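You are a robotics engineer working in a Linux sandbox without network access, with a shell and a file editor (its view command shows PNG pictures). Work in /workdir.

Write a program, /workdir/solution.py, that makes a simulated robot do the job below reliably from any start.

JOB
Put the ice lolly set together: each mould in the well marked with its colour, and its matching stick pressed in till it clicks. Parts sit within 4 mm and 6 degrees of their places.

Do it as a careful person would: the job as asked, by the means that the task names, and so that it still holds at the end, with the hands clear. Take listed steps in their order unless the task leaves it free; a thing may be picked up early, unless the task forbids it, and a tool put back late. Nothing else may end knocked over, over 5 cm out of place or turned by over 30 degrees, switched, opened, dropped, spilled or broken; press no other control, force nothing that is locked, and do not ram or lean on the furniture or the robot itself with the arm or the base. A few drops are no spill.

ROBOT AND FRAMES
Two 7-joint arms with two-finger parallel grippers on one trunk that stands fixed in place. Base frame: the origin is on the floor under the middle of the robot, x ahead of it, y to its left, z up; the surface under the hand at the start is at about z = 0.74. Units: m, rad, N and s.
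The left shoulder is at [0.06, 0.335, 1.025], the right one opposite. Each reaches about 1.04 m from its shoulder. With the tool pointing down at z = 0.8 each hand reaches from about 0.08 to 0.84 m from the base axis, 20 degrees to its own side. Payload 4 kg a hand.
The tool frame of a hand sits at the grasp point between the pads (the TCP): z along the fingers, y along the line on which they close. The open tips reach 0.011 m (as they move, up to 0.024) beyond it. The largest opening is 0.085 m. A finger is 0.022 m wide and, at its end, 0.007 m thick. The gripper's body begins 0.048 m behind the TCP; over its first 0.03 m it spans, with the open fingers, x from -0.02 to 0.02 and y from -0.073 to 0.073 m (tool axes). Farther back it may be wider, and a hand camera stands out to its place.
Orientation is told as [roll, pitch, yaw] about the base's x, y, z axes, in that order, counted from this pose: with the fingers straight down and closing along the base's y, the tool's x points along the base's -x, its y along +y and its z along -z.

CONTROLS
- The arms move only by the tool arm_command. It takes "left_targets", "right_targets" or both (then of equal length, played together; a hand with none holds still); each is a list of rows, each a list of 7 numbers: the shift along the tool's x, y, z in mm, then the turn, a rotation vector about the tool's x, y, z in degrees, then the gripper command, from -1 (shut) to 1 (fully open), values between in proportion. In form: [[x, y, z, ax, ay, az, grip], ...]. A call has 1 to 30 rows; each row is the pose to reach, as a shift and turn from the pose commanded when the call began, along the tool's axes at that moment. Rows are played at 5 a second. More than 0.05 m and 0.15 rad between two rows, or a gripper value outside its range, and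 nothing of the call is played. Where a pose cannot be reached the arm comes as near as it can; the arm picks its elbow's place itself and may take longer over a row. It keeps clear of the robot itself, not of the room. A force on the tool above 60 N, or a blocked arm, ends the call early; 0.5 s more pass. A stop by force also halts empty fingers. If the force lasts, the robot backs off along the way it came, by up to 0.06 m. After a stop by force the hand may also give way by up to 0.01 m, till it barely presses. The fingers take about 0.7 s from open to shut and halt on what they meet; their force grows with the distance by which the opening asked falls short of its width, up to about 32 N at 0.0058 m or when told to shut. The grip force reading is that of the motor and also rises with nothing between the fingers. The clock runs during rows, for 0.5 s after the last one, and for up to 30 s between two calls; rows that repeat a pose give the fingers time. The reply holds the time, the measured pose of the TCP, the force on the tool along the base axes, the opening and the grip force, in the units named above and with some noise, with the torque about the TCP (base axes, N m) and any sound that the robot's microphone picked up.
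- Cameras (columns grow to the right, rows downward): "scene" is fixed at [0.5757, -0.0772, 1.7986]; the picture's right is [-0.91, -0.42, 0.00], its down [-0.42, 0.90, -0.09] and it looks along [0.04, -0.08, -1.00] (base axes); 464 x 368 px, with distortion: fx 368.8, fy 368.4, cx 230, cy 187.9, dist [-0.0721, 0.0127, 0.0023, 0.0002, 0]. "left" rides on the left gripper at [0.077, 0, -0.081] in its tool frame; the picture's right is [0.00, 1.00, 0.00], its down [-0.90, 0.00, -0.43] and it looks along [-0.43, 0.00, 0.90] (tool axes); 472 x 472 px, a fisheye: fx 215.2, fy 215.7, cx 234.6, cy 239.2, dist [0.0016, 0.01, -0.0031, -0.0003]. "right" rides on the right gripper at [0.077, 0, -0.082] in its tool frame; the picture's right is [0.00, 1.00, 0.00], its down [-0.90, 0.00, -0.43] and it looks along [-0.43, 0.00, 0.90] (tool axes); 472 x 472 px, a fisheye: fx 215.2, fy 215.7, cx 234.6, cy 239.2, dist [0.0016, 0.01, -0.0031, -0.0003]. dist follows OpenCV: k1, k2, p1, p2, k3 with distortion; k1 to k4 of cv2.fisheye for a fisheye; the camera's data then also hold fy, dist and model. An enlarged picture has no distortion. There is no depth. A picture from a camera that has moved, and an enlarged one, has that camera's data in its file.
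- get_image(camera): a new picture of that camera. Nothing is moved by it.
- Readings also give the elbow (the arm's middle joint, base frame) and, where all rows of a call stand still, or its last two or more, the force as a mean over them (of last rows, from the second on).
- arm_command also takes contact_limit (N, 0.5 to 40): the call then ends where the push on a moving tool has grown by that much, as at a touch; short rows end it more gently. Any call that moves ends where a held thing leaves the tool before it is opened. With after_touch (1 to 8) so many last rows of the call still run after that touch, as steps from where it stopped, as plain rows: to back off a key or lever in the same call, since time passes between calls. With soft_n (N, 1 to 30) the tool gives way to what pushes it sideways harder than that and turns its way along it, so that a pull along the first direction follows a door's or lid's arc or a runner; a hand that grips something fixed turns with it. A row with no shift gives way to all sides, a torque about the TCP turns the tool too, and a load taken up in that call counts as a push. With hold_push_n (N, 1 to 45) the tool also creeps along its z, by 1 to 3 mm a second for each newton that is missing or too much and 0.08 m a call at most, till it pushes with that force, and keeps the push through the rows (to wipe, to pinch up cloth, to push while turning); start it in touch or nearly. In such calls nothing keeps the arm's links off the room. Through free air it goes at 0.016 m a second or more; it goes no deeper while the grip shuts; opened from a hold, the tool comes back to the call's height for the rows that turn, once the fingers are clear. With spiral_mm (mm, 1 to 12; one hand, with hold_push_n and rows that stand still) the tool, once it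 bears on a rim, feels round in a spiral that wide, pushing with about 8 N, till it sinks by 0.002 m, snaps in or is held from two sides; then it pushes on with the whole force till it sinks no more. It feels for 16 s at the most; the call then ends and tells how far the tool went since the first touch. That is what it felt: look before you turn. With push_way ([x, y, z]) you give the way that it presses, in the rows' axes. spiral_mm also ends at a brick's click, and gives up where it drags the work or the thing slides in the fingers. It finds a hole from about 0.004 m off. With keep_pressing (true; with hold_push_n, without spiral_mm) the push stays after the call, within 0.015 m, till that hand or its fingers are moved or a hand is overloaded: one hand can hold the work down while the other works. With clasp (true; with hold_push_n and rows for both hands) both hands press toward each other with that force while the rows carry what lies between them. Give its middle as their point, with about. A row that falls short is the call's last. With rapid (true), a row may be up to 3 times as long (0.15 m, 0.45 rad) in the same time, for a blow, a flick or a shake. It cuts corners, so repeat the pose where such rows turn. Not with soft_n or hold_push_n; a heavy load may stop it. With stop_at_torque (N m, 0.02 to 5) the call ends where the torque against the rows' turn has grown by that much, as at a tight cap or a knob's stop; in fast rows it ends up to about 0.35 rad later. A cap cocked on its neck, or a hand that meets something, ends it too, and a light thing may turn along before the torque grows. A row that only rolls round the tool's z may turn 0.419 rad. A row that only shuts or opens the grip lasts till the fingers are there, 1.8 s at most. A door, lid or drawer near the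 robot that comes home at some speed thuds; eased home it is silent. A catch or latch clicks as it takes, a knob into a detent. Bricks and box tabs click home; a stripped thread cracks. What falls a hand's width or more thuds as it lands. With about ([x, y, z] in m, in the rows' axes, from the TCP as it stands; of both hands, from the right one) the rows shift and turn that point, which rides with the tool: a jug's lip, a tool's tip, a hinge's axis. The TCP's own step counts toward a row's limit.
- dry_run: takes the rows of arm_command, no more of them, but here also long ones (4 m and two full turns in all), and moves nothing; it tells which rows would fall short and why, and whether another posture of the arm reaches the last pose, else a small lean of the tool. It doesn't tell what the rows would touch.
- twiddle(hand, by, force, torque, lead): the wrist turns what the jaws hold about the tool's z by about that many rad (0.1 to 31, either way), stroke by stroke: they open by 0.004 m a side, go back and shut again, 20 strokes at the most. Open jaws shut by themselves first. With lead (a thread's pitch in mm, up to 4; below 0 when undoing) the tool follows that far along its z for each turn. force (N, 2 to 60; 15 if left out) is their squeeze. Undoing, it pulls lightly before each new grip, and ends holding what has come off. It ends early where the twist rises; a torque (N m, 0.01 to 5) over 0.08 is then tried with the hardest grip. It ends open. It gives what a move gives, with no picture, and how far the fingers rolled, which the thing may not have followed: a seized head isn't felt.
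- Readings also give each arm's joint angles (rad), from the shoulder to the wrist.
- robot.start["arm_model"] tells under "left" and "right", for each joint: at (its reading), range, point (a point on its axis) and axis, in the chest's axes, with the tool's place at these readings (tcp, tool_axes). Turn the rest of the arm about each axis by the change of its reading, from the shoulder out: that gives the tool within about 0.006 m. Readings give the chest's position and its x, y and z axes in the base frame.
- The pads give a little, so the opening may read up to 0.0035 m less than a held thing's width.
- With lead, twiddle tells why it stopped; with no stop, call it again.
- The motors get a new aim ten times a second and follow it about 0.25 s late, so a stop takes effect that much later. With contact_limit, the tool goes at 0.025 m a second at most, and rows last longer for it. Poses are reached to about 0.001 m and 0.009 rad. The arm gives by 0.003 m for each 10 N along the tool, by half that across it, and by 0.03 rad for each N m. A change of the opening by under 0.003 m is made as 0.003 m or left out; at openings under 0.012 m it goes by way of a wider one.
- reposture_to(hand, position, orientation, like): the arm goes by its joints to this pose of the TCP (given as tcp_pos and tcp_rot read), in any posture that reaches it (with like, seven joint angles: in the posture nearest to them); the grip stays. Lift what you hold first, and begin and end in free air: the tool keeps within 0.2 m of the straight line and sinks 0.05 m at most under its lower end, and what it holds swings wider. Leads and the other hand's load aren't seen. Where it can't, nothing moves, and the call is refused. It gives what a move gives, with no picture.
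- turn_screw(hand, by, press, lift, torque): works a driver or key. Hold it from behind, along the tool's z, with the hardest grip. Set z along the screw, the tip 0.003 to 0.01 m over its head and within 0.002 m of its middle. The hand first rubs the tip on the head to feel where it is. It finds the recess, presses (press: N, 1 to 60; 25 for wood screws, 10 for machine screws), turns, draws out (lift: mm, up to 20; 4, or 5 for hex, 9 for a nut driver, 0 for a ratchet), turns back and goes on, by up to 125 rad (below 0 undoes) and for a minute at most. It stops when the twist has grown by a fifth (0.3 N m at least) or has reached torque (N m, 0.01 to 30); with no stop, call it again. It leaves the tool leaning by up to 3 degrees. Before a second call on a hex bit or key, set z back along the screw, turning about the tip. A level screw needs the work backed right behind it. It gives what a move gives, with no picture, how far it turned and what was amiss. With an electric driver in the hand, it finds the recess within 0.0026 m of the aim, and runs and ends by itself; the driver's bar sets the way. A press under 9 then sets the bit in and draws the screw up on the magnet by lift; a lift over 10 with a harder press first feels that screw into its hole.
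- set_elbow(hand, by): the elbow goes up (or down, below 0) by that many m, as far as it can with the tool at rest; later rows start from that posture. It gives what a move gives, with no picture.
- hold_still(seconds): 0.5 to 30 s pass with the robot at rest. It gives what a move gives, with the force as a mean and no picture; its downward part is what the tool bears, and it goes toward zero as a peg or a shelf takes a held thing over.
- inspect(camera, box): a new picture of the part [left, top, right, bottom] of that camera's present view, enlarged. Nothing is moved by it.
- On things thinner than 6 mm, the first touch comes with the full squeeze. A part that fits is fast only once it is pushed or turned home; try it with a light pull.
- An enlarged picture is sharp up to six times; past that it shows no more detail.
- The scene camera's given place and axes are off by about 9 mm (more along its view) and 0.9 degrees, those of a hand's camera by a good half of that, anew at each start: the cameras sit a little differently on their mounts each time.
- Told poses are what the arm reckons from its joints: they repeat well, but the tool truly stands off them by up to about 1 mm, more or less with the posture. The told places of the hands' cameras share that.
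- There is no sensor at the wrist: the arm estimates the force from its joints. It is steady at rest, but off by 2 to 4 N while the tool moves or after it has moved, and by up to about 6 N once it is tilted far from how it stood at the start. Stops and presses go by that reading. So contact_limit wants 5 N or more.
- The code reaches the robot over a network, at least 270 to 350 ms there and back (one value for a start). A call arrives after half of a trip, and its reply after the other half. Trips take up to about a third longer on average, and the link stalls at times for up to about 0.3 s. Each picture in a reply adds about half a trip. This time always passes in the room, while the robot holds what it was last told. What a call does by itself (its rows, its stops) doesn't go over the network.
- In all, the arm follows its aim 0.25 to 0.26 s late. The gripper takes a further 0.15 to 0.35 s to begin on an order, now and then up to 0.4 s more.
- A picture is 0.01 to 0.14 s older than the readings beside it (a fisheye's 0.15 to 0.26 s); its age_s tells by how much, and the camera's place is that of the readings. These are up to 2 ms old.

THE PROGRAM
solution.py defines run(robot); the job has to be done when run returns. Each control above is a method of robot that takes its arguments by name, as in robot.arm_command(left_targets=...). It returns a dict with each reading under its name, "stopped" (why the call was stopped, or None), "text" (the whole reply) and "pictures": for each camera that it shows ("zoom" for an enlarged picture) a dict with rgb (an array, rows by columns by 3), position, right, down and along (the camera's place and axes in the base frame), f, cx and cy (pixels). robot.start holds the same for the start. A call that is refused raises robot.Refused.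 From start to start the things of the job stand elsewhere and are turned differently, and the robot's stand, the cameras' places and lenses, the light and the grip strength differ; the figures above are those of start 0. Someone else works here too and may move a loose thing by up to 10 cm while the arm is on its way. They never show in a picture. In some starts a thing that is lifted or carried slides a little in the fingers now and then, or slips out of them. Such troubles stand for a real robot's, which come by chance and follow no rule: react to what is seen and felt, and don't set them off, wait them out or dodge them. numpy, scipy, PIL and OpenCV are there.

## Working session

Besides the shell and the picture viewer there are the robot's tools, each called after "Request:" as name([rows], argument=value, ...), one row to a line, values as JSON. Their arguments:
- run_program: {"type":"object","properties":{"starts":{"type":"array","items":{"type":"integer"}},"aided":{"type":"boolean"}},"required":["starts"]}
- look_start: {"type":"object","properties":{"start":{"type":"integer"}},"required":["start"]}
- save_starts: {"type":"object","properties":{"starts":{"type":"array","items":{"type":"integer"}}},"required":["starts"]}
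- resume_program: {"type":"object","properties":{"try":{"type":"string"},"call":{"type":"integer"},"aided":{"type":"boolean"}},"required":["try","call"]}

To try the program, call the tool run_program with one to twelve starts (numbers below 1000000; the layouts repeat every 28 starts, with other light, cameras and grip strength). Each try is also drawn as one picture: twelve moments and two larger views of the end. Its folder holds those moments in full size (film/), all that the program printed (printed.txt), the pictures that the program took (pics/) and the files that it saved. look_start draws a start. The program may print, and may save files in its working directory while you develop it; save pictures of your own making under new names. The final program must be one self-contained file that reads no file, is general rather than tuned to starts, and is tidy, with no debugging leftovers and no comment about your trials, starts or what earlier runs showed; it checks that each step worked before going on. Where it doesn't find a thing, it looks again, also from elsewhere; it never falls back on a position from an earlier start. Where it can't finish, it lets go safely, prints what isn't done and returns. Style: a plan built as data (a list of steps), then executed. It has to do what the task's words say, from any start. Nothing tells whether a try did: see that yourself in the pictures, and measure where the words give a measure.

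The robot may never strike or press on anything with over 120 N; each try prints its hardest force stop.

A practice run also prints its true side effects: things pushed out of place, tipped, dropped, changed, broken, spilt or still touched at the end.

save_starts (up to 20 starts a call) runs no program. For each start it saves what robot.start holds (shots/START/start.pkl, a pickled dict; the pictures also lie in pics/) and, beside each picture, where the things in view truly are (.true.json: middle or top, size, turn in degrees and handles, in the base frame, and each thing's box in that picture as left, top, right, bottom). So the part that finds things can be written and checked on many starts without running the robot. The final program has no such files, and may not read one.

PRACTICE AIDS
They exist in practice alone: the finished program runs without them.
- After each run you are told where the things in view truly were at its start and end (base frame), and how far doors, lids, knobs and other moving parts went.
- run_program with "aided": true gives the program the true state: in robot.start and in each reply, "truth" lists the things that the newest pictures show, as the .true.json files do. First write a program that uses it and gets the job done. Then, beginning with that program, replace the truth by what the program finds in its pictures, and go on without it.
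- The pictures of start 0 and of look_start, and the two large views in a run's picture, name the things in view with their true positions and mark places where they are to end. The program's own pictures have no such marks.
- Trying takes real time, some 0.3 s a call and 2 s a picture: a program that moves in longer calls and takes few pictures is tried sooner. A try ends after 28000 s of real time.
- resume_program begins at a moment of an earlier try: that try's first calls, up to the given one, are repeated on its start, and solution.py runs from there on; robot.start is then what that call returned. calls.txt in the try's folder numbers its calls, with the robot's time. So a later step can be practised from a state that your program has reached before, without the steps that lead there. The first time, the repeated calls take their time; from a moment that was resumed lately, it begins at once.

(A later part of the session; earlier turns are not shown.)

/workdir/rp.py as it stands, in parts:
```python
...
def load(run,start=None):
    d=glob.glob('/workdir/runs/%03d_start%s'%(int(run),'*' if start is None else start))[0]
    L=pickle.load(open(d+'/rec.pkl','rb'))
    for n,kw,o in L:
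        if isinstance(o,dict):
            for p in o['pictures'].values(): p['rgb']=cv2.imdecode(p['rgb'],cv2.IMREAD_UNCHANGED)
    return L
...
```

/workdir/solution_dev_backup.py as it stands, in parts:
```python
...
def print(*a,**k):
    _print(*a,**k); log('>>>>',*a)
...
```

```bash
cd /workdir && cat src/f_body.py src/f_scene.py
```

```text
# ---------------------------------------------------------------- the robot

@dataclass(eq=False)
class Thing:
    kind: str
    colour: str = ""
    pose: np.ndarray = None
    seated: bool = False
    clicked: bool = False

    def __str__(self):
        return f"{self.colour} {self.kind}".strip()

    def boxes(self):
        return moved(self.pose, SOLIDS[self.kind])

    def pieces(self):
        return [carry(self.pose, piece) for piece in PIECES[self.kind]]

    def middle(self):
        return np.mean([pose[:3, 3] for pose, _ in self.boxes()], axis=0)

    def corners(self):
        return carry(self.pose, PLATE) if self.kind == "stand" else np.concatenate(self.pieces())


@dataclass
class Load:
    """A part in a hand; the grip tells how it sat there at the last look."""
    hand: str
    part: Thing
    grip: "Grip"


class Body:
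    """The robot's controls in terms of poses, with its newest readings."""

    def __init__(self, robot):
        self.robot = robot
        self.readings = dict(robot.start)
        chest = np.array(robot.start["chest position"])
        self.arms = {hand: Arm(robot.start["arm_model"][hand], chest) for hand in HANDS}
        pictures = robot.start["pictures"]
        self.tints = {camera: grey_balance(picture["rgb"]) for camera, picture in pictures.items()}
        self.mounts = {camera: np.eye(4) for camera in pictures}
        self.lenses = {hand: View(pictures[hand], hand, self.tints[hand]) for hand in HANDS}
        self.cameras = {hand: inverse(self.pose(hand)) @ self.lenses[hand].told for hand in HANDS}
        self.openings = dict.fromkeys(HANDS, OPEN)
        self.load = None
        self.sounds = []

    def pose(self, hand):
        axes = Rotation.from_euler("xyz", self.readings[f"{hand}_tcp_rot"]).as_matrix() @ TOOL_DOWN
        return frame(self.readings[f"{hand}_tcp_pos"], axes)

    def posture(self, hand):
        return np.array(self.readings[f"{hand}_joint angles"])

    def width(self, hand):
        return max(self.readings[f"{hand}_width"], 0.0)

    def holds(self, hand):
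        return self.load is not None and self.load.hand == hand

    def held(self):
        """The part in the hand, where it is now."""
        load = self.load
        return Thing(load.part.kind, load.part.colour, self.pose(load.hand) @ inverse(load.grip.grasp))

    def boxes(self, hand):
        """The hand and what it holds, in the tool's frame."""
        held = moved(inverse(self.load.grip.grasp), SOLIDS[self.load.part.kind]) if self.holds(hand) else []
        return hand_boxes(self.width(hand)) + held

    def note(self, reply):
        """Takes in a reply; a held part that has left the fingers is a setback."""
        self.readings.update(reply)
        self.sounds.append(str(reply.get("heard", "")))
        if self.load is not None and self.width(self.load.hand) < 0.002:
            part, below = self.load.part, np.r_[self.held().middle()[:2], TABLE + 0.03]
            self.load = None
            raise Mishap(f"the {part} slipped out of the fingers", below)
        return reply

    def heard_click(self):
        return any(word in sound for sound in self.sounds for word in ("snap", "click"))

    def play(self, hand, rows, **stops):
        grip = 2 * self.openings[hand] / OPEN - 1
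        targets = [[float(value) for value in (*(1000 * row[:3]), *np.degrees(row[3:]), grip)] for row in rows]
        try:
            return self.note(self.robot.arm_command(**{f"{hand}_targets": targets}, **stops))
        except self.robot.Refused as refusal:
            raise Setback(f"a move was refused: {refusal}") from refusal

    def slide(self, hand, goal, pace=0.025, **stops):
        """Moves the tool straight to a pose; tells whether it came there without a stop."""
        way = as_vector(inverse(self.pose(hand)) @ goal)
        needed = max(np.linalg.norm(way[:3]) / pace, np.linalg.norm(way[3:]) / 0.1)
        count = int(np.clip(np.ceil(needed), 1, 28))
        rows = [way * min(i / count, 1) for i in range(1, count + 3)]
        return not self.play(hand, rows, **stops)["stopped"]

    def go(self, hand, goal, **options):
        if not self.slide(hand, goal, **options):
            raise Setback(f"the {hand} hand was stopped: {self.readings['stopped']}")
        if gap(self.pose(hand), goal)[0] > 0.008:
            raise Setback(f"the {hand} hand fell short of its aim")

    def bear(self, hand, goal, limit):
        """Moves slowly towards a pose till the tool bears on something, and leaves no push on it."""
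        if self.slide(hand, goal, pace=0.002, contact_limit=limit):
            self.play(hand, [as_vector(inverse(goal) @ self.pose(hand))] * 2)

    def follow(self, hand, poses):
        """Takes the tool through closely spaced poses; tells whether the arm kept up with them."""
        for first in range(0, len(poses), 24):
            stretch = poses[first:first + 24]
            rows = [as_vector(inverse(self.pose(hand)) @ pose) for pose in stretch]
            if self.play(hand, rows + rows[-1:])["stopped"]:
                raise Setback(f"the {hand} hand was stopped: {self.readings['stopped']}")
            if np.any(np.array(gap(self.pose(hand), stretch[-1])) > (0.01, 0.04)):
                return False
        return True

    def grip(self, hand, width):
        if abs(width - self.openings[hand]) > 0.001:
            self.openings[hand] = width
            self.play(hand, [np.zeros(6)])

    def swing(self, hand, posture):
        """Goes by the joints to a posture; tells whether the robot agreed to."""
        goal = self.arms[hand].forward(posture)[0][0]
        angles = Rotation.from_matrix(goal[:3, :3] @ TOOL_DOWN).as_euler("xyz")
        try:
            reply = self.robot.reposture_to(hand=hand, position=goal[:3, 3].tolist(),
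                                            orientation=angles.tolist(), like=posture.tolist())
        except self.robot.Refused:
            return False
        if self.note(reply)["stopped"]:
            raise Setback(f"the {hand} arm was stopped: {reply['stopped']}")
        return True

    def look(self, hand, points=None, past_load=True):
        """A picture from a hand's camera: all of it, or enlarged round some points."""
        if points is None:
            reply, name = self.robot.get_image(camera=hand), hand
        else:
            lens = self.lenses[hand]
            pixels = lens.project(points, self.pose(hand) @ self.cameras[hand] @ self.mounts[hand])
            low, high = pixels.min(axis=0), pixels.max(axis=0)
            size = np.array(lens.paint.shape[::-1]) - 1
            half = np.clip((high - low).max() / 2 + 18, 45, 150)
            middle = np.clip((low + high) / 2, half, size - half)
            corners = [int(value) for value in (*(middle - half), *(middle + half))]
            reply, name = self.robot.inspect(camera=hand, box=corners), "zoom"
        self.note(reply)
        view = View(reply["pictures"][name], hand, self.tints[hand], self.mounts[hand])
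        view.blinds = moved(self.pose(hand), finger_boxes(self.width(hand)) + [box((-20, -66, -92), (20, 66, -46))])
        if self.load is not None and past_load:
            view.blinds += [(pose, half + 0.003) for pose, half in self.held().boxes()]
            view.paint[view.covered_by(self.held().pieces())] = UNSURE
        return view


# ---------------------------------------------------------------- what is known of the table

def nearest(views, thing):
    """The few views that were taken from nearest to a thing."""
    distances = [np.linalg.norm(view.pose[:3, 3] - thing.middle()) for view in views]
    return [views[i] for i in np.argsort(distances)[:4] if distances[i] < 0.6]


class Scene:
    """The things on the table; one whose place isn't known, or that is in a hand, has no pose."""

    def __init__(self):
        self.stand, self.leaflet = Thing("stand"), Thing("leaflet")
        self.holders = [Thing("holder", "wood"), Thing("holder", "wood")]
        self.parts = {(kind, colour): Thing(kind, colour) for kind in RESTS for colour in COLOURS}
        self.well_colours = None
        self.stand_lost = False
        self.sure = False

    def loose(self):
        return [self.stand, *self.holders, *self.parts.values()]

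    def known(self, without=None):
        return [thing for thing in [self.leaflet, *self.loose()] if thing.pose is not None and thing is not without]

    def obstacles(self, without=None):
        return [TABLE_TOP, *ROOM, *(solid for thing in self.known(without) for solid in thing.boxes())]

    def well(self, colour):
        return self.stand.pose @ frame(WELLS[self.well_colours.index(colour)] + SEAT_HEIGHT * Z)

    def seat(self, part):
        """Where a part belongs: a mould in its well, a stick in its mould."""
        mould = self.parts["mould", part.colour]
        return mould.pose if part.kind == "stick" and mould.seated else self.well(part.colour)

    def in_place(self, part):
        distance, angle = twin_gap(part.pose @ frame(-0.02 * Z), self.well(part.colour) @ frame(-0.02 * Z))
        return distance < 0.007 and angle < np.radians(10)

    def settle(self, part):
        """Notes whether a part is done with: a mould down in its well, or a stick that clicked into one that is."""
        part.seated = part.pose is not None and (part.clicked or part.kind == "mould") and self.in_place(part)
        if part.seated:
            part.pose = self.well(part.colour)

    def started(self, part):
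        """Whether a stick has its blade so deep in its seated mould that the mould grips it."""
        if part.kind == "mould" or part.pose is None or not self.parts["mould", part.colour].seated:
            return False
        offset = inverse(self.seat(part)) @ part.pose
        return np.linalg.norm(carry(offset, -0.03 * Z)[:2]) < 0.0045 and offset[2, 3] < GRIPPED and offset[2, 2] > 0.95

    def riders(self, pose):
        """The parts that sit in the stand, as they stand with it at a pose."""
        seats = {colour: pose @ frame(well + SEAT_HEIGHT * Z) for colour, well in zip(self.well_colours, WELLS)}
        return [Thing(part.kind, part.colour, seats[part.colour]) for part in self.parts.values() if part.seated]

    def fit_stand(self, pose, views, reach):
        """Fits the stand by its labels and the parts that sit in it."""
        shapes = {colour: [LABEL + site] for colour, site in zip(self.well_colours, LABELS)}
        for rider in self.riders(np.eye(4)):
            shapes[rider.colour] += rider.pieces()
        screens = {colour: moved(pose, [box((-115, -65, 0), (115, 65, 38))])
                   + [solid for rider in self.riders(pose) if rider.colour != colour for solid in rider.boxes()]
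                   for colour in shapes}
        others = [thing for thing in self.known(without=self.stand) if not thing.seated]
        return fit_pose(shapes, views, pose, FLAT, reach, others, screens=screens)

    def fit(self, thing, views, reach=0.006):
        if thing is self.stand:
            return self.fit_stand(thing.pose, views, reach)
        guess = self.well(thing.colour) if thing.seated else thing.pose
        spread = FLAT if thing.kind == "holder" else SEATED if thing.seated else LYING
        return fit_pose({thing.colour: PIECES[thing.kind]}, views, guess, spread, reach, self.known(without=thing))

    def doubts(self, view, point):
        """The things round a point that a view shows not to be where they were."""
        fits = {thing: self.fit(thing, [view]) for thing in self.loose() if thing.pose is not None
                and box_distance(point, thing.boxes()).min() < 0.24
                and np.linalg.norm(thing.middle() - view.pose[:3, 3]) < 0.42}
        for thing, fit in fits.items():  #DEV
            if fit.fails() or fit.holds(0.8, 0.15) and gap(fit.pose, thing.pose)[0] > 0.006: log('doubt', thing, fit, thing.pose, thing.pose[:3, 3], np.linalg.norm(view.pose[:3, 3] - thing.middle()))  #DEV
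        return [thing for thing, fit in fits.items() if fit.fails() or fit.holds(0.8, 0.15)
                and gap(fit.pose, thing.pose)[0] > 0.003 + 0.025 * gap(view.pose, thing.pose)[0]]

    def place_stand(self, pose):
        """Puts the stand at a pose, with the parts that sit in it."""
        for part in self.parts.values():
            if self.started(part) and not part.seated:
                part.pose = pose @ inverse(self.stand.pose) @ part.pose
        self.stand.pose = pose
        for part in self.parts.values():
            if part.seated:
                part.pose = self.well(part.colour)

    def refresh_stand(self, views):
        """Checks the stand against the views, and follows it if it was moved; tells whether it isn't lost."""
        fit = self.fit(self.stand, views)
        if fit.seen > 0.1 and fit.agree < 0.75:
            spots = {colour: site + np.outer([-0.014, 0.014], X) for colour, site in zip(self.well_colours, LABELS)}
            for rider in self.riders(np.eye(4)):
                core = [mm(-17, 0, -12), mm(17, 0, -12)] if rider.kind == "mould" else [mm(0, 0, 28)]
                spots[rider.colour] = np.vstack([spots[rider.colour], carry(rider.pose, core)])
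            other = self.fit_stand(track_stand(views, self.stand.pose, spots), views, 0.006)
            fit = other if other.holds(fit.agree + 0.1) else fit
        log('stand', fit, self.stand.pose, len(views))  #DEV
        if fit.holds(0.6):
            self.place_stand(fit.pose)
        return fit.holds(0.6) or not fit.fails()

    def refresh(self, views, held=None):
        """Checks all things against the views, and searches them for those that are not where they were."""
        self.stand_lost = not self.refresh_stand(nearest(views, self.stand))
        if self.stand_lost:
            return
        if self.leaflet.pose is None:
            self.leaflet.pose = find_leaflet(views, self.well_colours)
        for thing in self.loose()[1:]:
            if thing.pose is not None:
                fit = self.fit(thing, nearest(views, thing))
                if fit.fails():
                    thing.pose, thing.seated = None, False
                elif fit.holds(0.7, 0.2):
                    thing.pose = fit.pose
        for colour in ("wood", *COLOURS):
            while wanted := [thing for thing in self.missing(held) if thing.colour == colour]:
                found = search(sorted({thing.kind for thing in wanted}), colour, views, self.known())
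                if found is None:
                    break
                next(thing for thing in wanted if thing.kind == found[0]).pose = found[1].pose
        for part in self.parts.values():
            self.settle(part)

    def missing(self, held=None):
        return [thing for thing in self.loose() if thing.pose is None and thing is not held]

    def hints(self, thing, views):
        """Places where a patch of a missing thing's colour shows, the largest first."""
        found = patches(views, thing.kind, thing.colour, self.known())
        places = []
        for view, blob, _ in sorted(found, key=lambda patch: -len(patch[1])):
            place = view.at_height(blob.mean(axis=0), TABLE + 0.03)[0]
            if all(np.linalg.norm(place - other) > 0.12 for other in places):
                places.append(place)
        return places
```

```bash
cd /workdir && cat src/h_grips.py src/x_rec.py src/x_dev.py
```

```text
# ---------------------------------------------------------------- choosing grips and stops on the way

@dataclass(eq=False)
class Grip:
    """A way to hold a part, and how unwelcome it is.

    Grasp is the tool's pose in the part's frame. Aim is that pose before the fingers close: where it
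    differs, they come on askew and turn the part on the table as they close."""
    grasp: np.ndarray
    aim: np.ndarray
    width: float
    opening: float
    cost: float


# Part, closing axis, width, height on the part's axis, fingertips past that point (all mm), and the cost
# of each tilt (degrees from the part's axis; below 0 the camera is on the side of the part's foot).
GRIP_TABLE = [
    ("mould", X, 49.5, -16, 0, {-25: 0, -36: 0.1, -14: 0.4, 0: 1.2, 18: 1.5, 34: 1.8}),
    ("mould", Y, 25.6, -16, 0, {-25: 0, -36: 0.1, -14: 0.4, 0: 1.2, 18: 1.5, 34: 1.8}),
    ("mould", X, 49.5, -12, 2, {-48: 0.5, -60: 0.9}),
    ("mould", Y, 25.6, -12, 8, {-48: 0.5, -60: 0.9}),
    ("mould", X, 48, -24, 6, {-75: 1.2, -90: 1.2, -110: 1.2, 70: 1.5, 90: 1.2, 110: 1.2}),
    ("mould", Y, 24, -24, 10, {-75: 1.2, -90: 1.2, -110: 1.2, 70: 1.5, 90: 1.2, 110: 1.2}),
    ("mould", X, 43.5, -64, 0.5, {-124: 1.5, 124: 1.5, 133: 1.6}),
    ("stick", X, 28, 18, 1, {-50: 0, -58: 0.2, -44: 0.4}),
    ("stick", X, 28, 21, 2.5, {-66: 0.6, -75: 1.2}),
    ("stick", X, 28, 24, 11, {-30: 0, -15: 0.3, 0: 0.6, 18: 1.2, 34: 1.5}),
    ("stick", X, 28, 23, 4.5, {-90: 0.5, -106: 0.5, 75: 1.0, 90: 0.6, 106: 0.5}),
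    ("stick", X, 28, 29, 2, {-122: 0.9, 122: 0.9}),
    ("stick", Y, 12, 25, 11, {-42: 0.3, -30: 0.2, -15: 0.4, 0: 0.7, 18: 1.3, 34: 1.6}),
    ("stick", Y, 12, 26, 6, {-55: 0.8, -75: 1.2, -90: 1.2, 75: 1.2, 90: 1.2}),
    ("stick", X, 57.6, 1.7, 7, {-75: 1.6, -90: 1.4, -106: 1.4, -130: 1.5, 75: 1.6, 90: 1.4, 106: 1.4, 130: 1.5}),
    ("stick", X, 12, -30, 9, {-80: 2, -106: 1.8, -130: 1.8, -148: 2, 80: 2, 106: 1.8, 130: 1.8, 148: 2}),
    ("stick", X, 12, -48, 7, {-80: 2.3, -106: 2.1, -130: 2.1, -150: 2.3, 80: 2.3, 106: 2.1, 130: 2.1, 150: 2.3}),
    ("stick", X, 12, -54, 4, {-106: 2.6, -118: 2.6, -132: 2.6, 106: 2.6, 118: 2.6, 132: 2.6}),
]
SKEWS = {-48: (-45, -25, 25, 45)}
NEAR = 0.045
GIVE = 0.002
LIFTS = {"table": 0.05, "rim": 0.11, "seat": 0.11}
HANDY = np.array([0.52, -0.05])
PUSH = 0.05
# The way of a push, as (along, up) from its start, and which of these points the hand stops at.
PUSH_PATH = [(0, 0.11), (0, 0.07), (0, 0.035), (0, 0), (0.02, 0), (0.04, 0), (0.06, 0), (0.055, 0.05), (0.05, 0.11)]
PUSH_STOPS = [0, 3, 6, 8]


def grips_for(kind):
    grips = []
    for part, closing, width, height, past, costs in GRIP_TABLE:
        skews = np.radians([0, *SKEWS.get(height, ())])
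        for tilt, side, skew in itertools.product(costs if part == kind else (), (0, np.pi), skews):
            axes = turn((side + closing[0] * np.pi / 2) * Z) @ turn(np.radians(tilt) * Y) @ TOOL_DOWN
            back = frame((past / 1000 - tip_reach(width / 1000)) * Z)
            up = RESTS[kind][0][2, :3] * (1, np.sign(-axes[1, 2]), 1)
            grasp, aim = (frame(mm(0, 0, height), turn(angle * up) @ axes) @ back for angle in (0, skew))
            opening = (width + 11 + 45 * abs(skew)) / 1000
            grips.append(Grip(grasp, aim, width / 1000, opening, costs[tilt] + 1.5 * abs(skew)))
    return grips


def backed(tools, distance):
    return tools @ frame(-distance * Z)


def hovering(tools):
    """Where the empty hand comes to a grip from, and leaves it by."""
    return shifted(backed(tools, 0.075), 0.03 * Z)


@dataclass
class Move:
    """One carry of a part: by which hand and grip, to what sort of place, and to what pose there."""
    hand: str
    grip: Grip
    place: str
    pose: np.ndarray


class Planner:
    """Finds the next carry of a part: to its seat, or to a stop from where another grip will do that."""

    def __init__(self, pilot, scene):
        self.pilot, self.scene = pilot, scene
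        self.grips = {kind: grips_for(kind) for kind in RESTS}
        self.failed = []

    def dislike(self, hand, grip):
        """A grip's own cost, and more for each carry that has failed with it or with that hand."""
        return grip.cost + sum(blame * (0.5 * (hand == move.hand) + (grip is move.grip)) for move, blame in self.failed)

    def ways(self, hand, tools, place):
        """The cost and the postures of the arm at grips, over them, and backed away from them."""
        return self.pilot.postures(hand, np.stack([tools, shifted(tools, LIFTS[place] * Z), hovering(tools)], axis=1))

    def costs(self, tools, grip, place, obstacles, slack=0.0):
        """For each tool pose and hand, the cost of taking or leaving a part; endless where it can't be done."""
        costs = np.full((len(tools), len(HANDS)), np.inf)
        boxes = hand_boxes(grip.opening, grip.width)
        rows = np.flatnonzero((tools[:, 2, 2] < -0.1) & (clearance(tools, boxes, [TABLE_TOP], 0.002) > 0.001 - slack))
        if len(rows):
            costs[rows] = np.array([self.ways(hand, tools[rows], place)[0] for hand in HANDS]).T
            rows = np.flatnonzero(np.isfinite(costs).any(axis=1))
        if len(rows):
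            tools = tools[rows]
            path = np.stack([*(backed(tools, back) for back in (0, 0.015, 0.03, NEAR)), hovering(tools),
                             *(shifted(tools, up * Z) for up in (0.02, 0.045, 0.075))], axis=1)
            room = clearance(path, boxes, obstacles[1:], 0.008).min(axis=1)
            costs[rows] += np.where(room > 0.0005 - slack, 150 * (0.008 - room), np.inf)[:, None]
        return costs

    def pick_costs(self, part, grip, obstacles):
        """The cost for each hand of taking a part with a grip where it is."""
        aim = part.pose @ grip.aim
        if not np.allclose(grip.aim, grip.grasp):
            turned = aim @ inverse(grip.grasp)
            if abs(turned[2, 2] - part.pose[2, 2]) > 0.1 or clearance(turned, SOLIDS[part.kind], obstacles[1:]) < 0:
                return np.full(len(HANDS), np.inf)
        return self.costs(aim[None], grip, "table", obstacles)[0]

    def perches(self, part):
        """A stick can wait askew on the rim of its own mould, far enough off the middle not to be gripped."""
        if part.kind == "mould":
            return []
        return [self.scene.seat(part) @ frame(mm(x, 0, 6), turn(np.radians(yaw) * Z))
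                for yaw in (-60, -45, 45, 60, 90) for x in (-8, 8)]

    def spots(self, rests, obstacles):
        """Poses on free stretches of the table, for a part that rests in one of the given ways."""
        points = np.array(list(itertools.product(np.arange(0.38, 0.75, 0.03), np.arange(-0.65, 0.36, 0.03), [TABLE])))
        room = box_distance(points + 0.02 * Z, obstacles[1:]).min(axis=1)
        merit = np.minimum(room, 0.15) - 0.15 * np.linalg.norm(points[:, :2] - HANDY, axis=1)
        chosen = []
        for i in np.argsort(-merit):
            if room[i] > 0.08 and len(chosen) < 8 and all(np.linalg.norm(points[i] - other) > 0.11 for other in chosen):
                chosen.append(points[i])
        yaws = np.arange(12) * np.pi / 6
        return [level(*point[:2], yaw) @ rest for point in chosen for yaw in yaws for rest in rests]

    def way_out(self, load, held):
        """A carry that ends with the held part's lowest point on the table, tilted as it is now; or None."""
        obstacles = self.scene.obstacles()
        rest = frame((held.pose[2, 3] - held.corners()[:, 2].min()) * Z, held.pose[:3, :3])
        poses = np.reshape(self.spots([rest], obstacles), (-1, 4, 4))
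        costs = self.costs(poses @ load.grip.grasp, load.grip, "table", obstacles, GIVE)[:, HANDS.index(load.hand)]
        return Move(load.hand, load.grip, "table", poses[costs.argmin()]) if np.isfinite(costs).any() else None

    def hindrance(self, sticks, others):
        """How much harder some sticks are to press in once the others stand in their moulds."""
        extra = [solid for other in others for solid in moved(self.scene.seat(other), SOLIDS["stick"])]
        total = 0
        for stick, (sign, added) in itertools.product(sticks, ((1, extra), (-1, []))):
            obstacles, seat = self.scene.obstacles(without=stick) + added, self.scene.seat(stick)
            total += sign * min(4, *(grip.cost + self.costs((seat @ grip.grasp)[None], grip, "seat", obstacles).min()
                                     for grip in self.grips["stick"][:6]))
        return total

    def next_move(self, part, load=None, places=("seat", "rim", "table"), away_from=None, thorough=False):
        """The best next carry of a part, from where it lies or from the hand; None if there is none.

        From the hand, or to get away from another part, any free stretch of the table will do.
        The unwelcome grips are considered for later carries only in a thorough search."""
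        obstacles = self.scene.obstacles(without=part)
        avoided = [] if away_from is None else [(frame(away_from.middle()), np.full(3, 0.1))]
        grips = self.grips[part.kind] + ([load.grip] if load else [])
        own = np.array([[self.dislike(hand, grip) for grip in grips] for hand in HANDS])
        if load:
            entry = np.full((len(HANDS), len(grips)), np.inf)
            entry[HANDS.index(load.hand), -1] = 0
            own[:, -1] = np.inf
        else:
            entry = np.array([self.pick_costs(part, grip, obstacles) for grip in grips]).T + own
        to_go = np.full_like(entry, np.inf)
        stops = np.empty(entry.shape, object)
        rests = RESTS[part.kind][:2 + thorough if part.kind == "mould" else 1]
        layers = [("seat", 0, lambda: [self.scene.seat(part)]), ("rim", 3, lambda: self.perches(part)),
                  ("table", 3, lambda: self.spots(rests, obstacles + avoided))]
        for place, price, find in layers:
            found = find() if place in places and np.isfinite(entry).any() else []
            if not found:
                continue
            poses = np.array([pose @ twin for pose in found for twin in (np.eye(4), HALF_TURN)])
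            costs = np.full((len(poses), *entry.shape), np.inf)
            for column, grip in enumerate(grips):
                if np.isfinite(entry[:, column]).any() or grip.cost < 1 or thorough:
                    slack = GIVE if load and grip is load.grip else 0
                    costs[..., column] = self.costs(poses @ grip.grasp, grip, place, obstacles, slack)
            for _ in range(2):
                onward = 0 if place == "seat" else price + (costs + own + to_go).min(axis=(1, 2), keepdims=True)
                totals = costs + (np.minimum(onward, 50) if (load or avoided) and place == "table" else onward)
                for index in map(tuple, np.argwhere(totals.min(axis=0) < to_go)):
                    best = totals[(slice(None), *index)].argmin()
                    to_go[index], stops[index] = totals[(best, *index)], (place, poses[best])
            if (entry + to_go).min() < 4.5:
                break
        self.last_cost = (entry + to_go).min()  #DEV
        if not np.isfinite(entry + to_go).any():
            return None if thorough else self.next_move(part, load, places, away_from, thorough=True)
        row, column = np.unravel_index(np.argmin(entry + to_go), entry.shape)
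        return Move(HANDS[row], grips[column], *stops[row, column])

    def push(self, part):
        """A push of the shut fingers that gives a part more room: hand, tool poses and first posture; or None.

        The poses are: over the start, the start, the end, and over the end."""
        obstacles, corners, middle = self.scene.obstacles(without=part), part.corners(), part.middle()
        paths, merits = [], []
        for angle in np.arange(24) * np.pi / 12:
            way = turn(angle * Z) @ X
            slides = np.outer(np.linspace(0, 2 * PUSH, 11), way)
            room = clearance(np.array([shifted(part.pose, slide + 0.002 * Z) for slide in slides]),
                             SOLIDS[part.kind], obstacles[1:], 0.045)
            remote = np.linalg.norm(np.maximum(np.abs((middle + slides)[:, :2] - HANDY) - (0.13, 0.4), 0), axis=1)
            gain = np.mean(room - 0.5 * remote) - (room[0] - 0.5 * remote[0])
            if gain < 0.0005 or room[:6].min() < min(room[0], 0.002) - 0.001:
                continue
            tip = middle + (np.min((corners - middle) @ way) - 0.017) * way
            for quarter, lean in itertools.product(range(8), (0, 0.3, 0.6, -0.3, -0.6)):
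                tip[2] = max(corners[:, 2].min(), TABLE) + 0.004 + 0.011 * abs(lean)
                start = backed(leaning(tip, angle + quarter * np.pi / 4, lean), tip_reach(0))
                paths.append([shifted(start, along * way + up * Z) for along, up in PUSH_PATH])
                merits.append(40 * gain - abs(lean) - 0.2 * (quarter % 2))
        if not paths:
            return None
        paths, merits, boxes = np.array(paths), np.array(merits), hand_boxes(0)
        free = np.flatnonzero((clearance(paths, boxes, obstacles[1:], 0.004).min(axis=1) > 0.002)
                              & (clearance(paths[:, :4], boxes, part.boxes(), 0.004).min(axis=1) > 0.002))
        best, found = np.inf, None
        for hand in HANDS if len(free) else ():
            costs, postures = self.pilot.postures(hand, paths[free][:, PUSH_STOPS])
            i = np.argmin(costs - merits[free])
            if costs[i] - merits[free[i]] < best:
                best, found = costs[i] - merits[free[i]], (hand, paths[free[i], PUSH_STOPS], postures[i, 0])
        return found

    def clearing_move(self, part):
        """The loose part nearest to another that can be taken away from it, and that carry; or None."""
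        loose = [other for other in self.scene.parts.values() if other is not part and other.pose is not None
                 and not other.seated and not self.scene.started(other)]
        distances = [box_distance(other.corners(), part.boxes()).min() for other in loose]
        for i in np.argsort(distances):
            move = distances[i] < 0.11 and self.next_move(loose[i], places=("table",), away_from=part)
            if move:
                return loose[i], move
        return None


LOG=[]
def log(*a):
    out=[]; i=0; a=list(a)
    while i<len(a):
        x=a[i]
        if isinstance(x,Fit):
            D=a[i+1]; out.append('seen %.2f agree %.2f bare %.2f d %s r %s'%(x.seen,x.agree,x.bare,np.round((x.pose[:3,3]-D[:3,3])*1000,1),np.round(np.degrees(turn_vector(x.pose[:3,:3]@D[:3,:3].T)),1))); i+=1
        elif isinstance(x,Move):
            g=x.grip; out.append('%s %.0f/%.0f%s %s %s'%(x.hand,g.width*1000,np.degrees(np.arccos(-g.grasp[2,2]))*np.sign(g.grasp[2,0]+1e-9),'' if np.allclose(g.aim,g.grasp,atol=0.2) else 'skew',x.place,np.round(x.pose[:2,3],3)))
        elif isinstance(x,(float,np.floating)): out.append('%.4f'%x)
        elif isinstance(x,tuple): out.append(str(np.round(x,4)))
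        else: out.append(str(x))
        i+=1
    LOG.append('[%d] '%CALLS[0]+' '.join(out))
CALLS=[0]
_print=print
def print(*a,**k):
    _print(*a,**k); log('>>>>',*a)
import pickle, time, traceback
class Recorder:
    """dev only: logs calls and replies (without pixels) for offline replay"""
    def __init__(s, robot):
        s._r=robot; s.Refused=robot.Refused; s.start=robot.start; s._log=[('start',{},s._strip(robot.start))]
    def _strip(s,o):
        o=dict(o); o['pictures']={k:{**p,'rgb':cv2.imencode('.png',p['rgb'])[1]} for k,p in o.get('pictures',{}).items()}; return o
    def __getattr__(s,name):
        f=getattr(s._r,name)
        def call(**kw):
            CALLS[0]+=1
            try: o=f(**kw)
            except s.Refused as e:
                s._log.append((name,kw,('refused',str(e)))); raise
            s._log.append((name,kw,s._strip(o))); return o
        return call
    def _save(s): pickle.dump(s._log,open('rec.pkl','wb'))
_run=run
def run(robot):
    rec=Recorder(robot); t0=time.process_time()
    try: _run(rec)
    except Exception: traceback.print_exc(file=__import__('sys').stdout)
    finally:
        rec._save(); open('log.txt','w').write('\n'.join(LOG)+'\n'); print('calls',len(rec._log),'cpu %.0f'%(time.process_time()-t0))
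import pickle, time
def rpy2R(r): return Rotation.from_euler('xyz',r).as_matrix()@TOOL_DOWN
def R2rpy(R): return Rotation.from_matrix(R@TOOL_DOWN).as_euler('xyz')
class B:
    def __init__(s,robot):
        s.r=robot; s.last=dict(robot.start); s.grip={'left':1,'right':1}; s.log=[]
        s.arm={h:Arm(robot.start['arm_model'][h],np.array(robot.start['chest position'])) for h in HANDS} if 'arm_model' in robot.start else None
    def up(s,o):
        s.last.update(o); return o
    def pose(s,h): return frame(s.last[h+'_tcp_pos'],rpy2R(s.last[h+'_tcp_rot']))
    def q(s,h): return np.array(s.last[h+'_joint angles'])
    def brief(s,h,o,tag=''):
        print(tag,'t',o['t'],o[h+'_tcp_pos'],o[h+'_tcp_rot'],'F',o[h+'_force'],'w',o[h+'_width'],o[h+'_finger_force'],'q',o[h+'_joint angles'],o['stopped'],{k:v for k,v in o.items() if not k.startswith(('left_','right_','chest','left joints','right joints')) and k not in('t','text','stopped','truth','pictures')})
    def go(s,h,T,grip=None,step=0.04,astep=0.13,hold=1,**kw):
        if grip is not None: s.grip[h]=grip
        while True:
            D=inverse(s.pose(h))@T; d=D[:3,3]; w=turn_vector(D[:3,:3])
            n=int(max(1,np.ceil(np.linalg.norm(d)/step),np.ceil(np.linalg.norm(w)/astep)))
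            rows=[[*(d*1000*k/n),*np.degrees(w*k/n),s.grip[h]] for k in range(1,min(n,30-hold)+1)]
            rows+=[rows[-1]]*hold
            o=s.up(s.r.arm_command(**{h+'_targets':[[float(v) for v in r] for r in rows]},**kw))
            if n<=30-hold or o['stopped']: return o
    def rel(s,h,rows,**kw):
        s.grip[h]=rows[-1][6]
        return s.up(s.r.arm_command(**{h+'_targets':[[float(v) for v in r] for r in rows]},**kw))
    def ik(s,h,T):
        A=s.arm[h]; sw=np.linspace(-1.2,1.2,13); q=A.solve(T[None],sw)[0]; q,ok=A.refine(q,T)
        c=0.3*np.abs(sw-(0.4 if h=='left' else -0.4))+3*np.maximum(0,0.4-A.slack(q))+100*(~ok)+100*(A.slack(q)<0.03)+2*np.maximum(0,0.5-np.abs(q[:,5]))
        return q[np.argmin(c)] if c.min()<50 else None
    def jump(s,h,T):
        q=s.ik(h,T)
        if q is None: print('no ik'); return None
        t0=s.last['t']; q0=s.q(h)
        try: o=s.up(s.r.reposture_to(hand=h,position=T[:3,3].tolist(),orientation=R2rpy(T[:3,:3]).tolist(),like=q.tolist()))
        except s.r.Refused as e: print('refused',e); return None
        print('jump dq %.2f'%np.abs(q-q0).max(),'dt %.1f'%(o['t']-t0),'qerr',np.round(s.q(h)-q,2),'err',np.round(gap(s.pose(h),T),4),o['stopped'])
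        return o
    def pic(s,h,box=None,tag=''):
        o=s.r.get_image(camera=h) if box is None else s.r.inspect(camera=h,box=[int(v) for v in box])
        s.up(o); s.log.append((tag,h,box,dict(s.last),o)); return o
    def zoomat(s,h,p,r,tag=''):
        c=s.r.start['pictures'][h] if 'arm_model' in s.r.start else dict(f=215.2,cx=234.6,cy=239.2)
        C=s.pose(h)@CAM; v=carry(inverse(C),p); th=np.arctan2(np.hypot(v[0],v[1]),v[2]); uv=c['f']*th*unit(v[:2])+[c['cx'],c['cy']]
        k=c['f']*r/np.linalg.norm(v)
        return s.pic(h,np.clip([uv[0]-k,uv[1]-k,uv[0]+k,uv[1]+k],0,471),tag)
    def save(s): pickle.dump(s.log,open('log.pkl','wb'))
CAM=frame([0.0767,0,-0.0813],np.array([[0,1,0],[-0.9018,0,-0.4322],[-0.4322,0,0.9018]]).T)
def lookpose(p,d,yaw,tilt):
    R=turn(Z*yaw)@turn(Y*tilt)@TOOL_DOWN
    return frame(np.array(p)-R@(CAM[:3,3]+d*CAM[:3,2]),R)
def tru(o,n):
    for t in o['truth']:
        if t['name']==n: return t
```

```bash
cd /workdir && ls runs | tail -14; ls runs/018_start56003 | head -20; ls runs/018_start56003/pics | wc -l; head -c 2500 runs/018_start56003/printed.txt; echo; wc -l runs/018_start56003/calls.txt; head -c 1500 runs/018_start56003/calls.txt; df -h /workdir | tail -1; du -sh runs
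```

```text
017_start8
017_start82731
018_start210559
018_start290619
018_start455258
018_start459802
018_start471541
018_start56003
018_start660710
018_start685036
018_start857246
018_start863531
018_start975421
018_start97963
calls.txt
film
film.png
pics
printed.txt
solution.py
4338
seat mould yellow: the yellow mould slipped out of the fingers
seat mould yellow: the yellow mould is caught on something
seat mould yellow: the left hand was stopped: stopped in row 19 (left hand): the held thing left the tool; the commanded pose is now the measured one
seat mould yellow: the yellow mould slipped out of the fingers
seat mould yellow: the yellow mould is nowhere to be seen
seat mould yellow: the yellow mould is nowhere to be seen
seat mould yellow: the yellow mould is nowhere to be seen
seat mould yellow: the yellow mould is nowhere to be seen
seat mould yellow: the yellow mould is nowhere to be seen
seat mould yellow: the yellow mould is nowhere to be seen
seat mould yellow: the yellow mould is nowhere to be seen
seat mould yellow: the yellow mould is nowhere to be seen
seat mould yellow: the yellow mould is nowhere to be seen
seat mould yellow: the yellow mould is nowhere to be seen
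seat mould yellow: the yellow mould is nowhere to be seen
seat mould yellow: the yellow mould is nowhere to be seen
seat mould yellow: the yellow mould is nowhere to be seen
seat mould yellow: the yellow mould is nowhere to be seen
seat stick purple: the purple stick slipped out of the fingers
seat stick purple: the purple stick slipped out of the fingers
seat stick green: the green stick slipped out of the fingers
seat stick yellow: the yellow mould is not in its well
seat stick orange: the orange stick slipped out of the fingers
seat stick red: the red stick slipped out of the fingers
seat stick red: the red stick is nowhere to be seen
seat stick red: the red stick is nowhere to be seen
seat stick red: the red stick is nowhere to be seen
seat stick red: the red stick is nowhere to be seen
seat stick red: the red stick is nowhere to be seen
seat stick red: the red stick is nowhere to be seen
seat stick red: the red stick is nowhere to be seen
seat stick red: the red stick is nowhere to be seen
seat mould yellow: the yellow mould is nowhere to be seen
seat mould yellow: the yellow mould is nowhere to be seen
seat mould yellow: the yellow mould is nowhere to be seen
seat mould yellow: the yellow mould is nowhere to be seen
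seat mould yellow: the yellow mould is nowhere to be seen
seat mould yellow: the yellow mould is nowhere to be seen
seat mould yellow: the yellow mould is nowhere to be seen
seat mould yellow: the yellow mould is nowhere to be seen
seat mould yellow: the yellow mould is nowhere to be seen
seat mould yellow: the yellow mould is nowhere to be 
12120 runs/018_start56003/calls.txt
1 3.3 s arm_command
2 5.5 s reposture_to
3 7.8 s reposture_to
4 10.1 s reposture_to
5 11.7 s arm_command
6 13.6 s arm_command
7 15.8 s reposture_to
8 17.8 s reposture_to
9 19.4 s arm_command
10 19.8 s get_image
11 23.3 s arm_command
12 24.9 s arm_command
13 25.3 s get_image
14 31.5 s arm_command
15 37.6 s arm_command
16 43.5 s arm_command
17 44.8 s arm_command
18 46.4 s arm_command
19 46.8 s get_image
20 53.0 s arm_command
21 58.9 s arm_command
22 64.8 s arm_command
23 66.1 s arm_command
24 67.6 s arm_command
25 68.0 s get_image
26 74.1 s arm_command
27 80.0 s arm_command
28 85.9 s arm_command
29 88.5 s arm_command
30 90.0 s arm_command
31 95.9 s arm_command
32 101.9 s arm_command
33 107.8 s arm_command
34 109.1 s arm_command
35 110.6 s arm_command
36 111.1 s get_image
37 114.3 s arm_command
38 115.8 s arm_command
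39 116.3 s get_image
40 122.4 s arm_command
41 128.3 s arm_command
42 134.2 s arm_command
43 135.6 s arm_command
44 137.1 s arm_command
45 137.4 s get_image
46 140.4 s arm_command
47 141.9 s arm_command
48 142.3 s get_image
49 148.6 s arm_command
50 154.5 s arm_command
51 160.5 s arm_command
52 161.8 s arm_command
53 163.2 s arm_command
54 163.8 s get_image
55 167.0 s arm_command
56 168.5 s arm_command
57 168.9 s get_image
58 174.7 s arm_command
59 176.2 s arm_command
60 176.7 s inspect
61 182.3 s arm_command
62 183.9 s arm_command
63 184.3 s inspect
64 190.6 s arm_command
65 196.1 s arm_command
66 197.7 s arm_command
67 198.1 s inspect
68 204.3 s arm_command
69 208/dev/vda        252G  7.8G   74G  10% /
5.8G	runs
```

```bash
cd /workdir; cat dr.py sl.py
```

```text
"""dr.py RUN..: aided drops: where released, how high, where it came to rest"""
import sys,pickle,glob,numpy as np
np.set_printoptions(precision=3,suppress=True)
for r in sys.argv[1:]:
  for d in sorted(glob.glob('runs/%03d_start*'%int(r))):
    try: L=pickle.load(open(d+'/rec.pkl','rb'))
    except Exception: continue
    log=open(d+'/log.txt').read().split('\n')
    for l in log:
        if 'slipped' not in l: continue
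        i=int(l[1:l.index(']')]); col,kind=l.split('the ')[1].split()[:2]
        j=i
        while not isinstance(L[j][2],dict) or 'left_tcp_pos' not in L[j][2]: j-=1
        o=L[j][2]; h='left' if o['left_width']<0.002 else 'right'; p=np.array(o[h+'_tcp_pos'])
        seen=[t for n,kw,q in L[i:i+25] if isinstance(q,dict) for t in q.get('truth',[]) if t['name']=='%s lolly %s'%(col,kind)]
        if seen:
            c=np.array(seen[min(3,len(seen)-1)]['centre']); print(d[5:],i,kind,'tcp',p,'rest',c,'tilt',seen[-1]['tilt'],'ran %.3f'%np.linalg.norm((c-p)[:2]))
        else: print(d[5:],i,kind,'tcp',p)
"""sl.py RUN..: all slips: time since grip, height, speed"""
import sys,pickle,glob,numpy as np
for r in sys.argv[1:]:
  for d in sorted(glob.glob('runs/%03d_start*'%int(r))):
    L=pickle.load(open(d+'/rec.pkl','rb')); held={}; n_g=0; out=[]; ff=[]
    for i,(n,kw,o) in enumerate(L):
        if not isinstance(o,dict) or 'left_tcp_pos' not in o: continue
        for h in ('left','right'):
            f,w=o[h+'_finger_force'],o[h+'_width']
            if f>10 and w>0.004:
                if h not in held: held[h]=(i,o['t'],np.array(o[h+'_tcp_pos']),w,f); n_g+=1; ff.append(f)
            elif h in held:
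                j,t,p,w0,f0=held.pop(h)
                if w<0.002: out.append('   call %d (+%d) dt %.1f w %.0f f %.0f dz %.3f dist %.3f %s'%(i,i-j,o['t']-t,1000*w0,f0,o[h+'_tcp_pos'][2]-p[2],np.linalg.norm(o[h+'_tcp_pos']-p),n))
    print(d[5:],'grips',n_g,'force %.0f'%np.median(ff or [0]),'slips',len(out)); [print(x) for x in out]
```

```bash
cd /workdir && cat tr.py; python3 - <<'E'
import json,glob,collections,numpy as np
S=collections.defaultdict(list)
for s in range(28):
    seen={}
    for f in glob.glob(f'shots/{s}/**/*.true.json',recursive=True):
        d=json.load(open(f))
        d=d if isinstance(d,list) else d.get('things',d)
        for t in d:
            seen[(t['name'],tuple(np.round(t.get('centre',t.get('top',[0,0,0])),2)))]=t
    for (n,_),t in seen.items():
        k=n if 'lolly' not in n else ' '.join(n.split()[1:])
        S[k].append((s,t.get('centre',t.get('top')),t.get('size')))
for k,v in S.items():
    c=np.array([x[1] for x in v]); print(k,len(v),'lo',c.min(0).round(2),'hi',c.max(0).round(2),'size',v[0][2])
E
```

```text
import json,pickle
def truth(s):
    T={}
    for c in ['scene','left','right']:
        for t in json.load(open(f'/workdir/shots/{s}/pics/000_{c}.true.json'))['things']:
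            T[t['name']]=t
    return T
stand 28 lo [ 0.42 -0.37  0.76] hi [0.77 0.01 0.76] size [0.236, 0.136, 0.04]
lolly mould 168 lo [ 0.32 -0.59  0.78] hi [0.84 0.32 0.78] size [0.05, 0.026, 0.085]
lolly stick 168 lo [ 0.3  -0.82  0.76] hi [0.84 0.51 0.8 ] size [0.058, 0.034, 0.104]
stick holder 46 lo [ 0.5  -0.68  0.77] hi [0.69 0.4  0.77] size [0.068, 0.188, 0.064]
leaflet 1 lo [ 0.91 -0.08  0.87] hi [ 0.91 -0.08  0.87] size [0.42, 0.193, 0.265]
```

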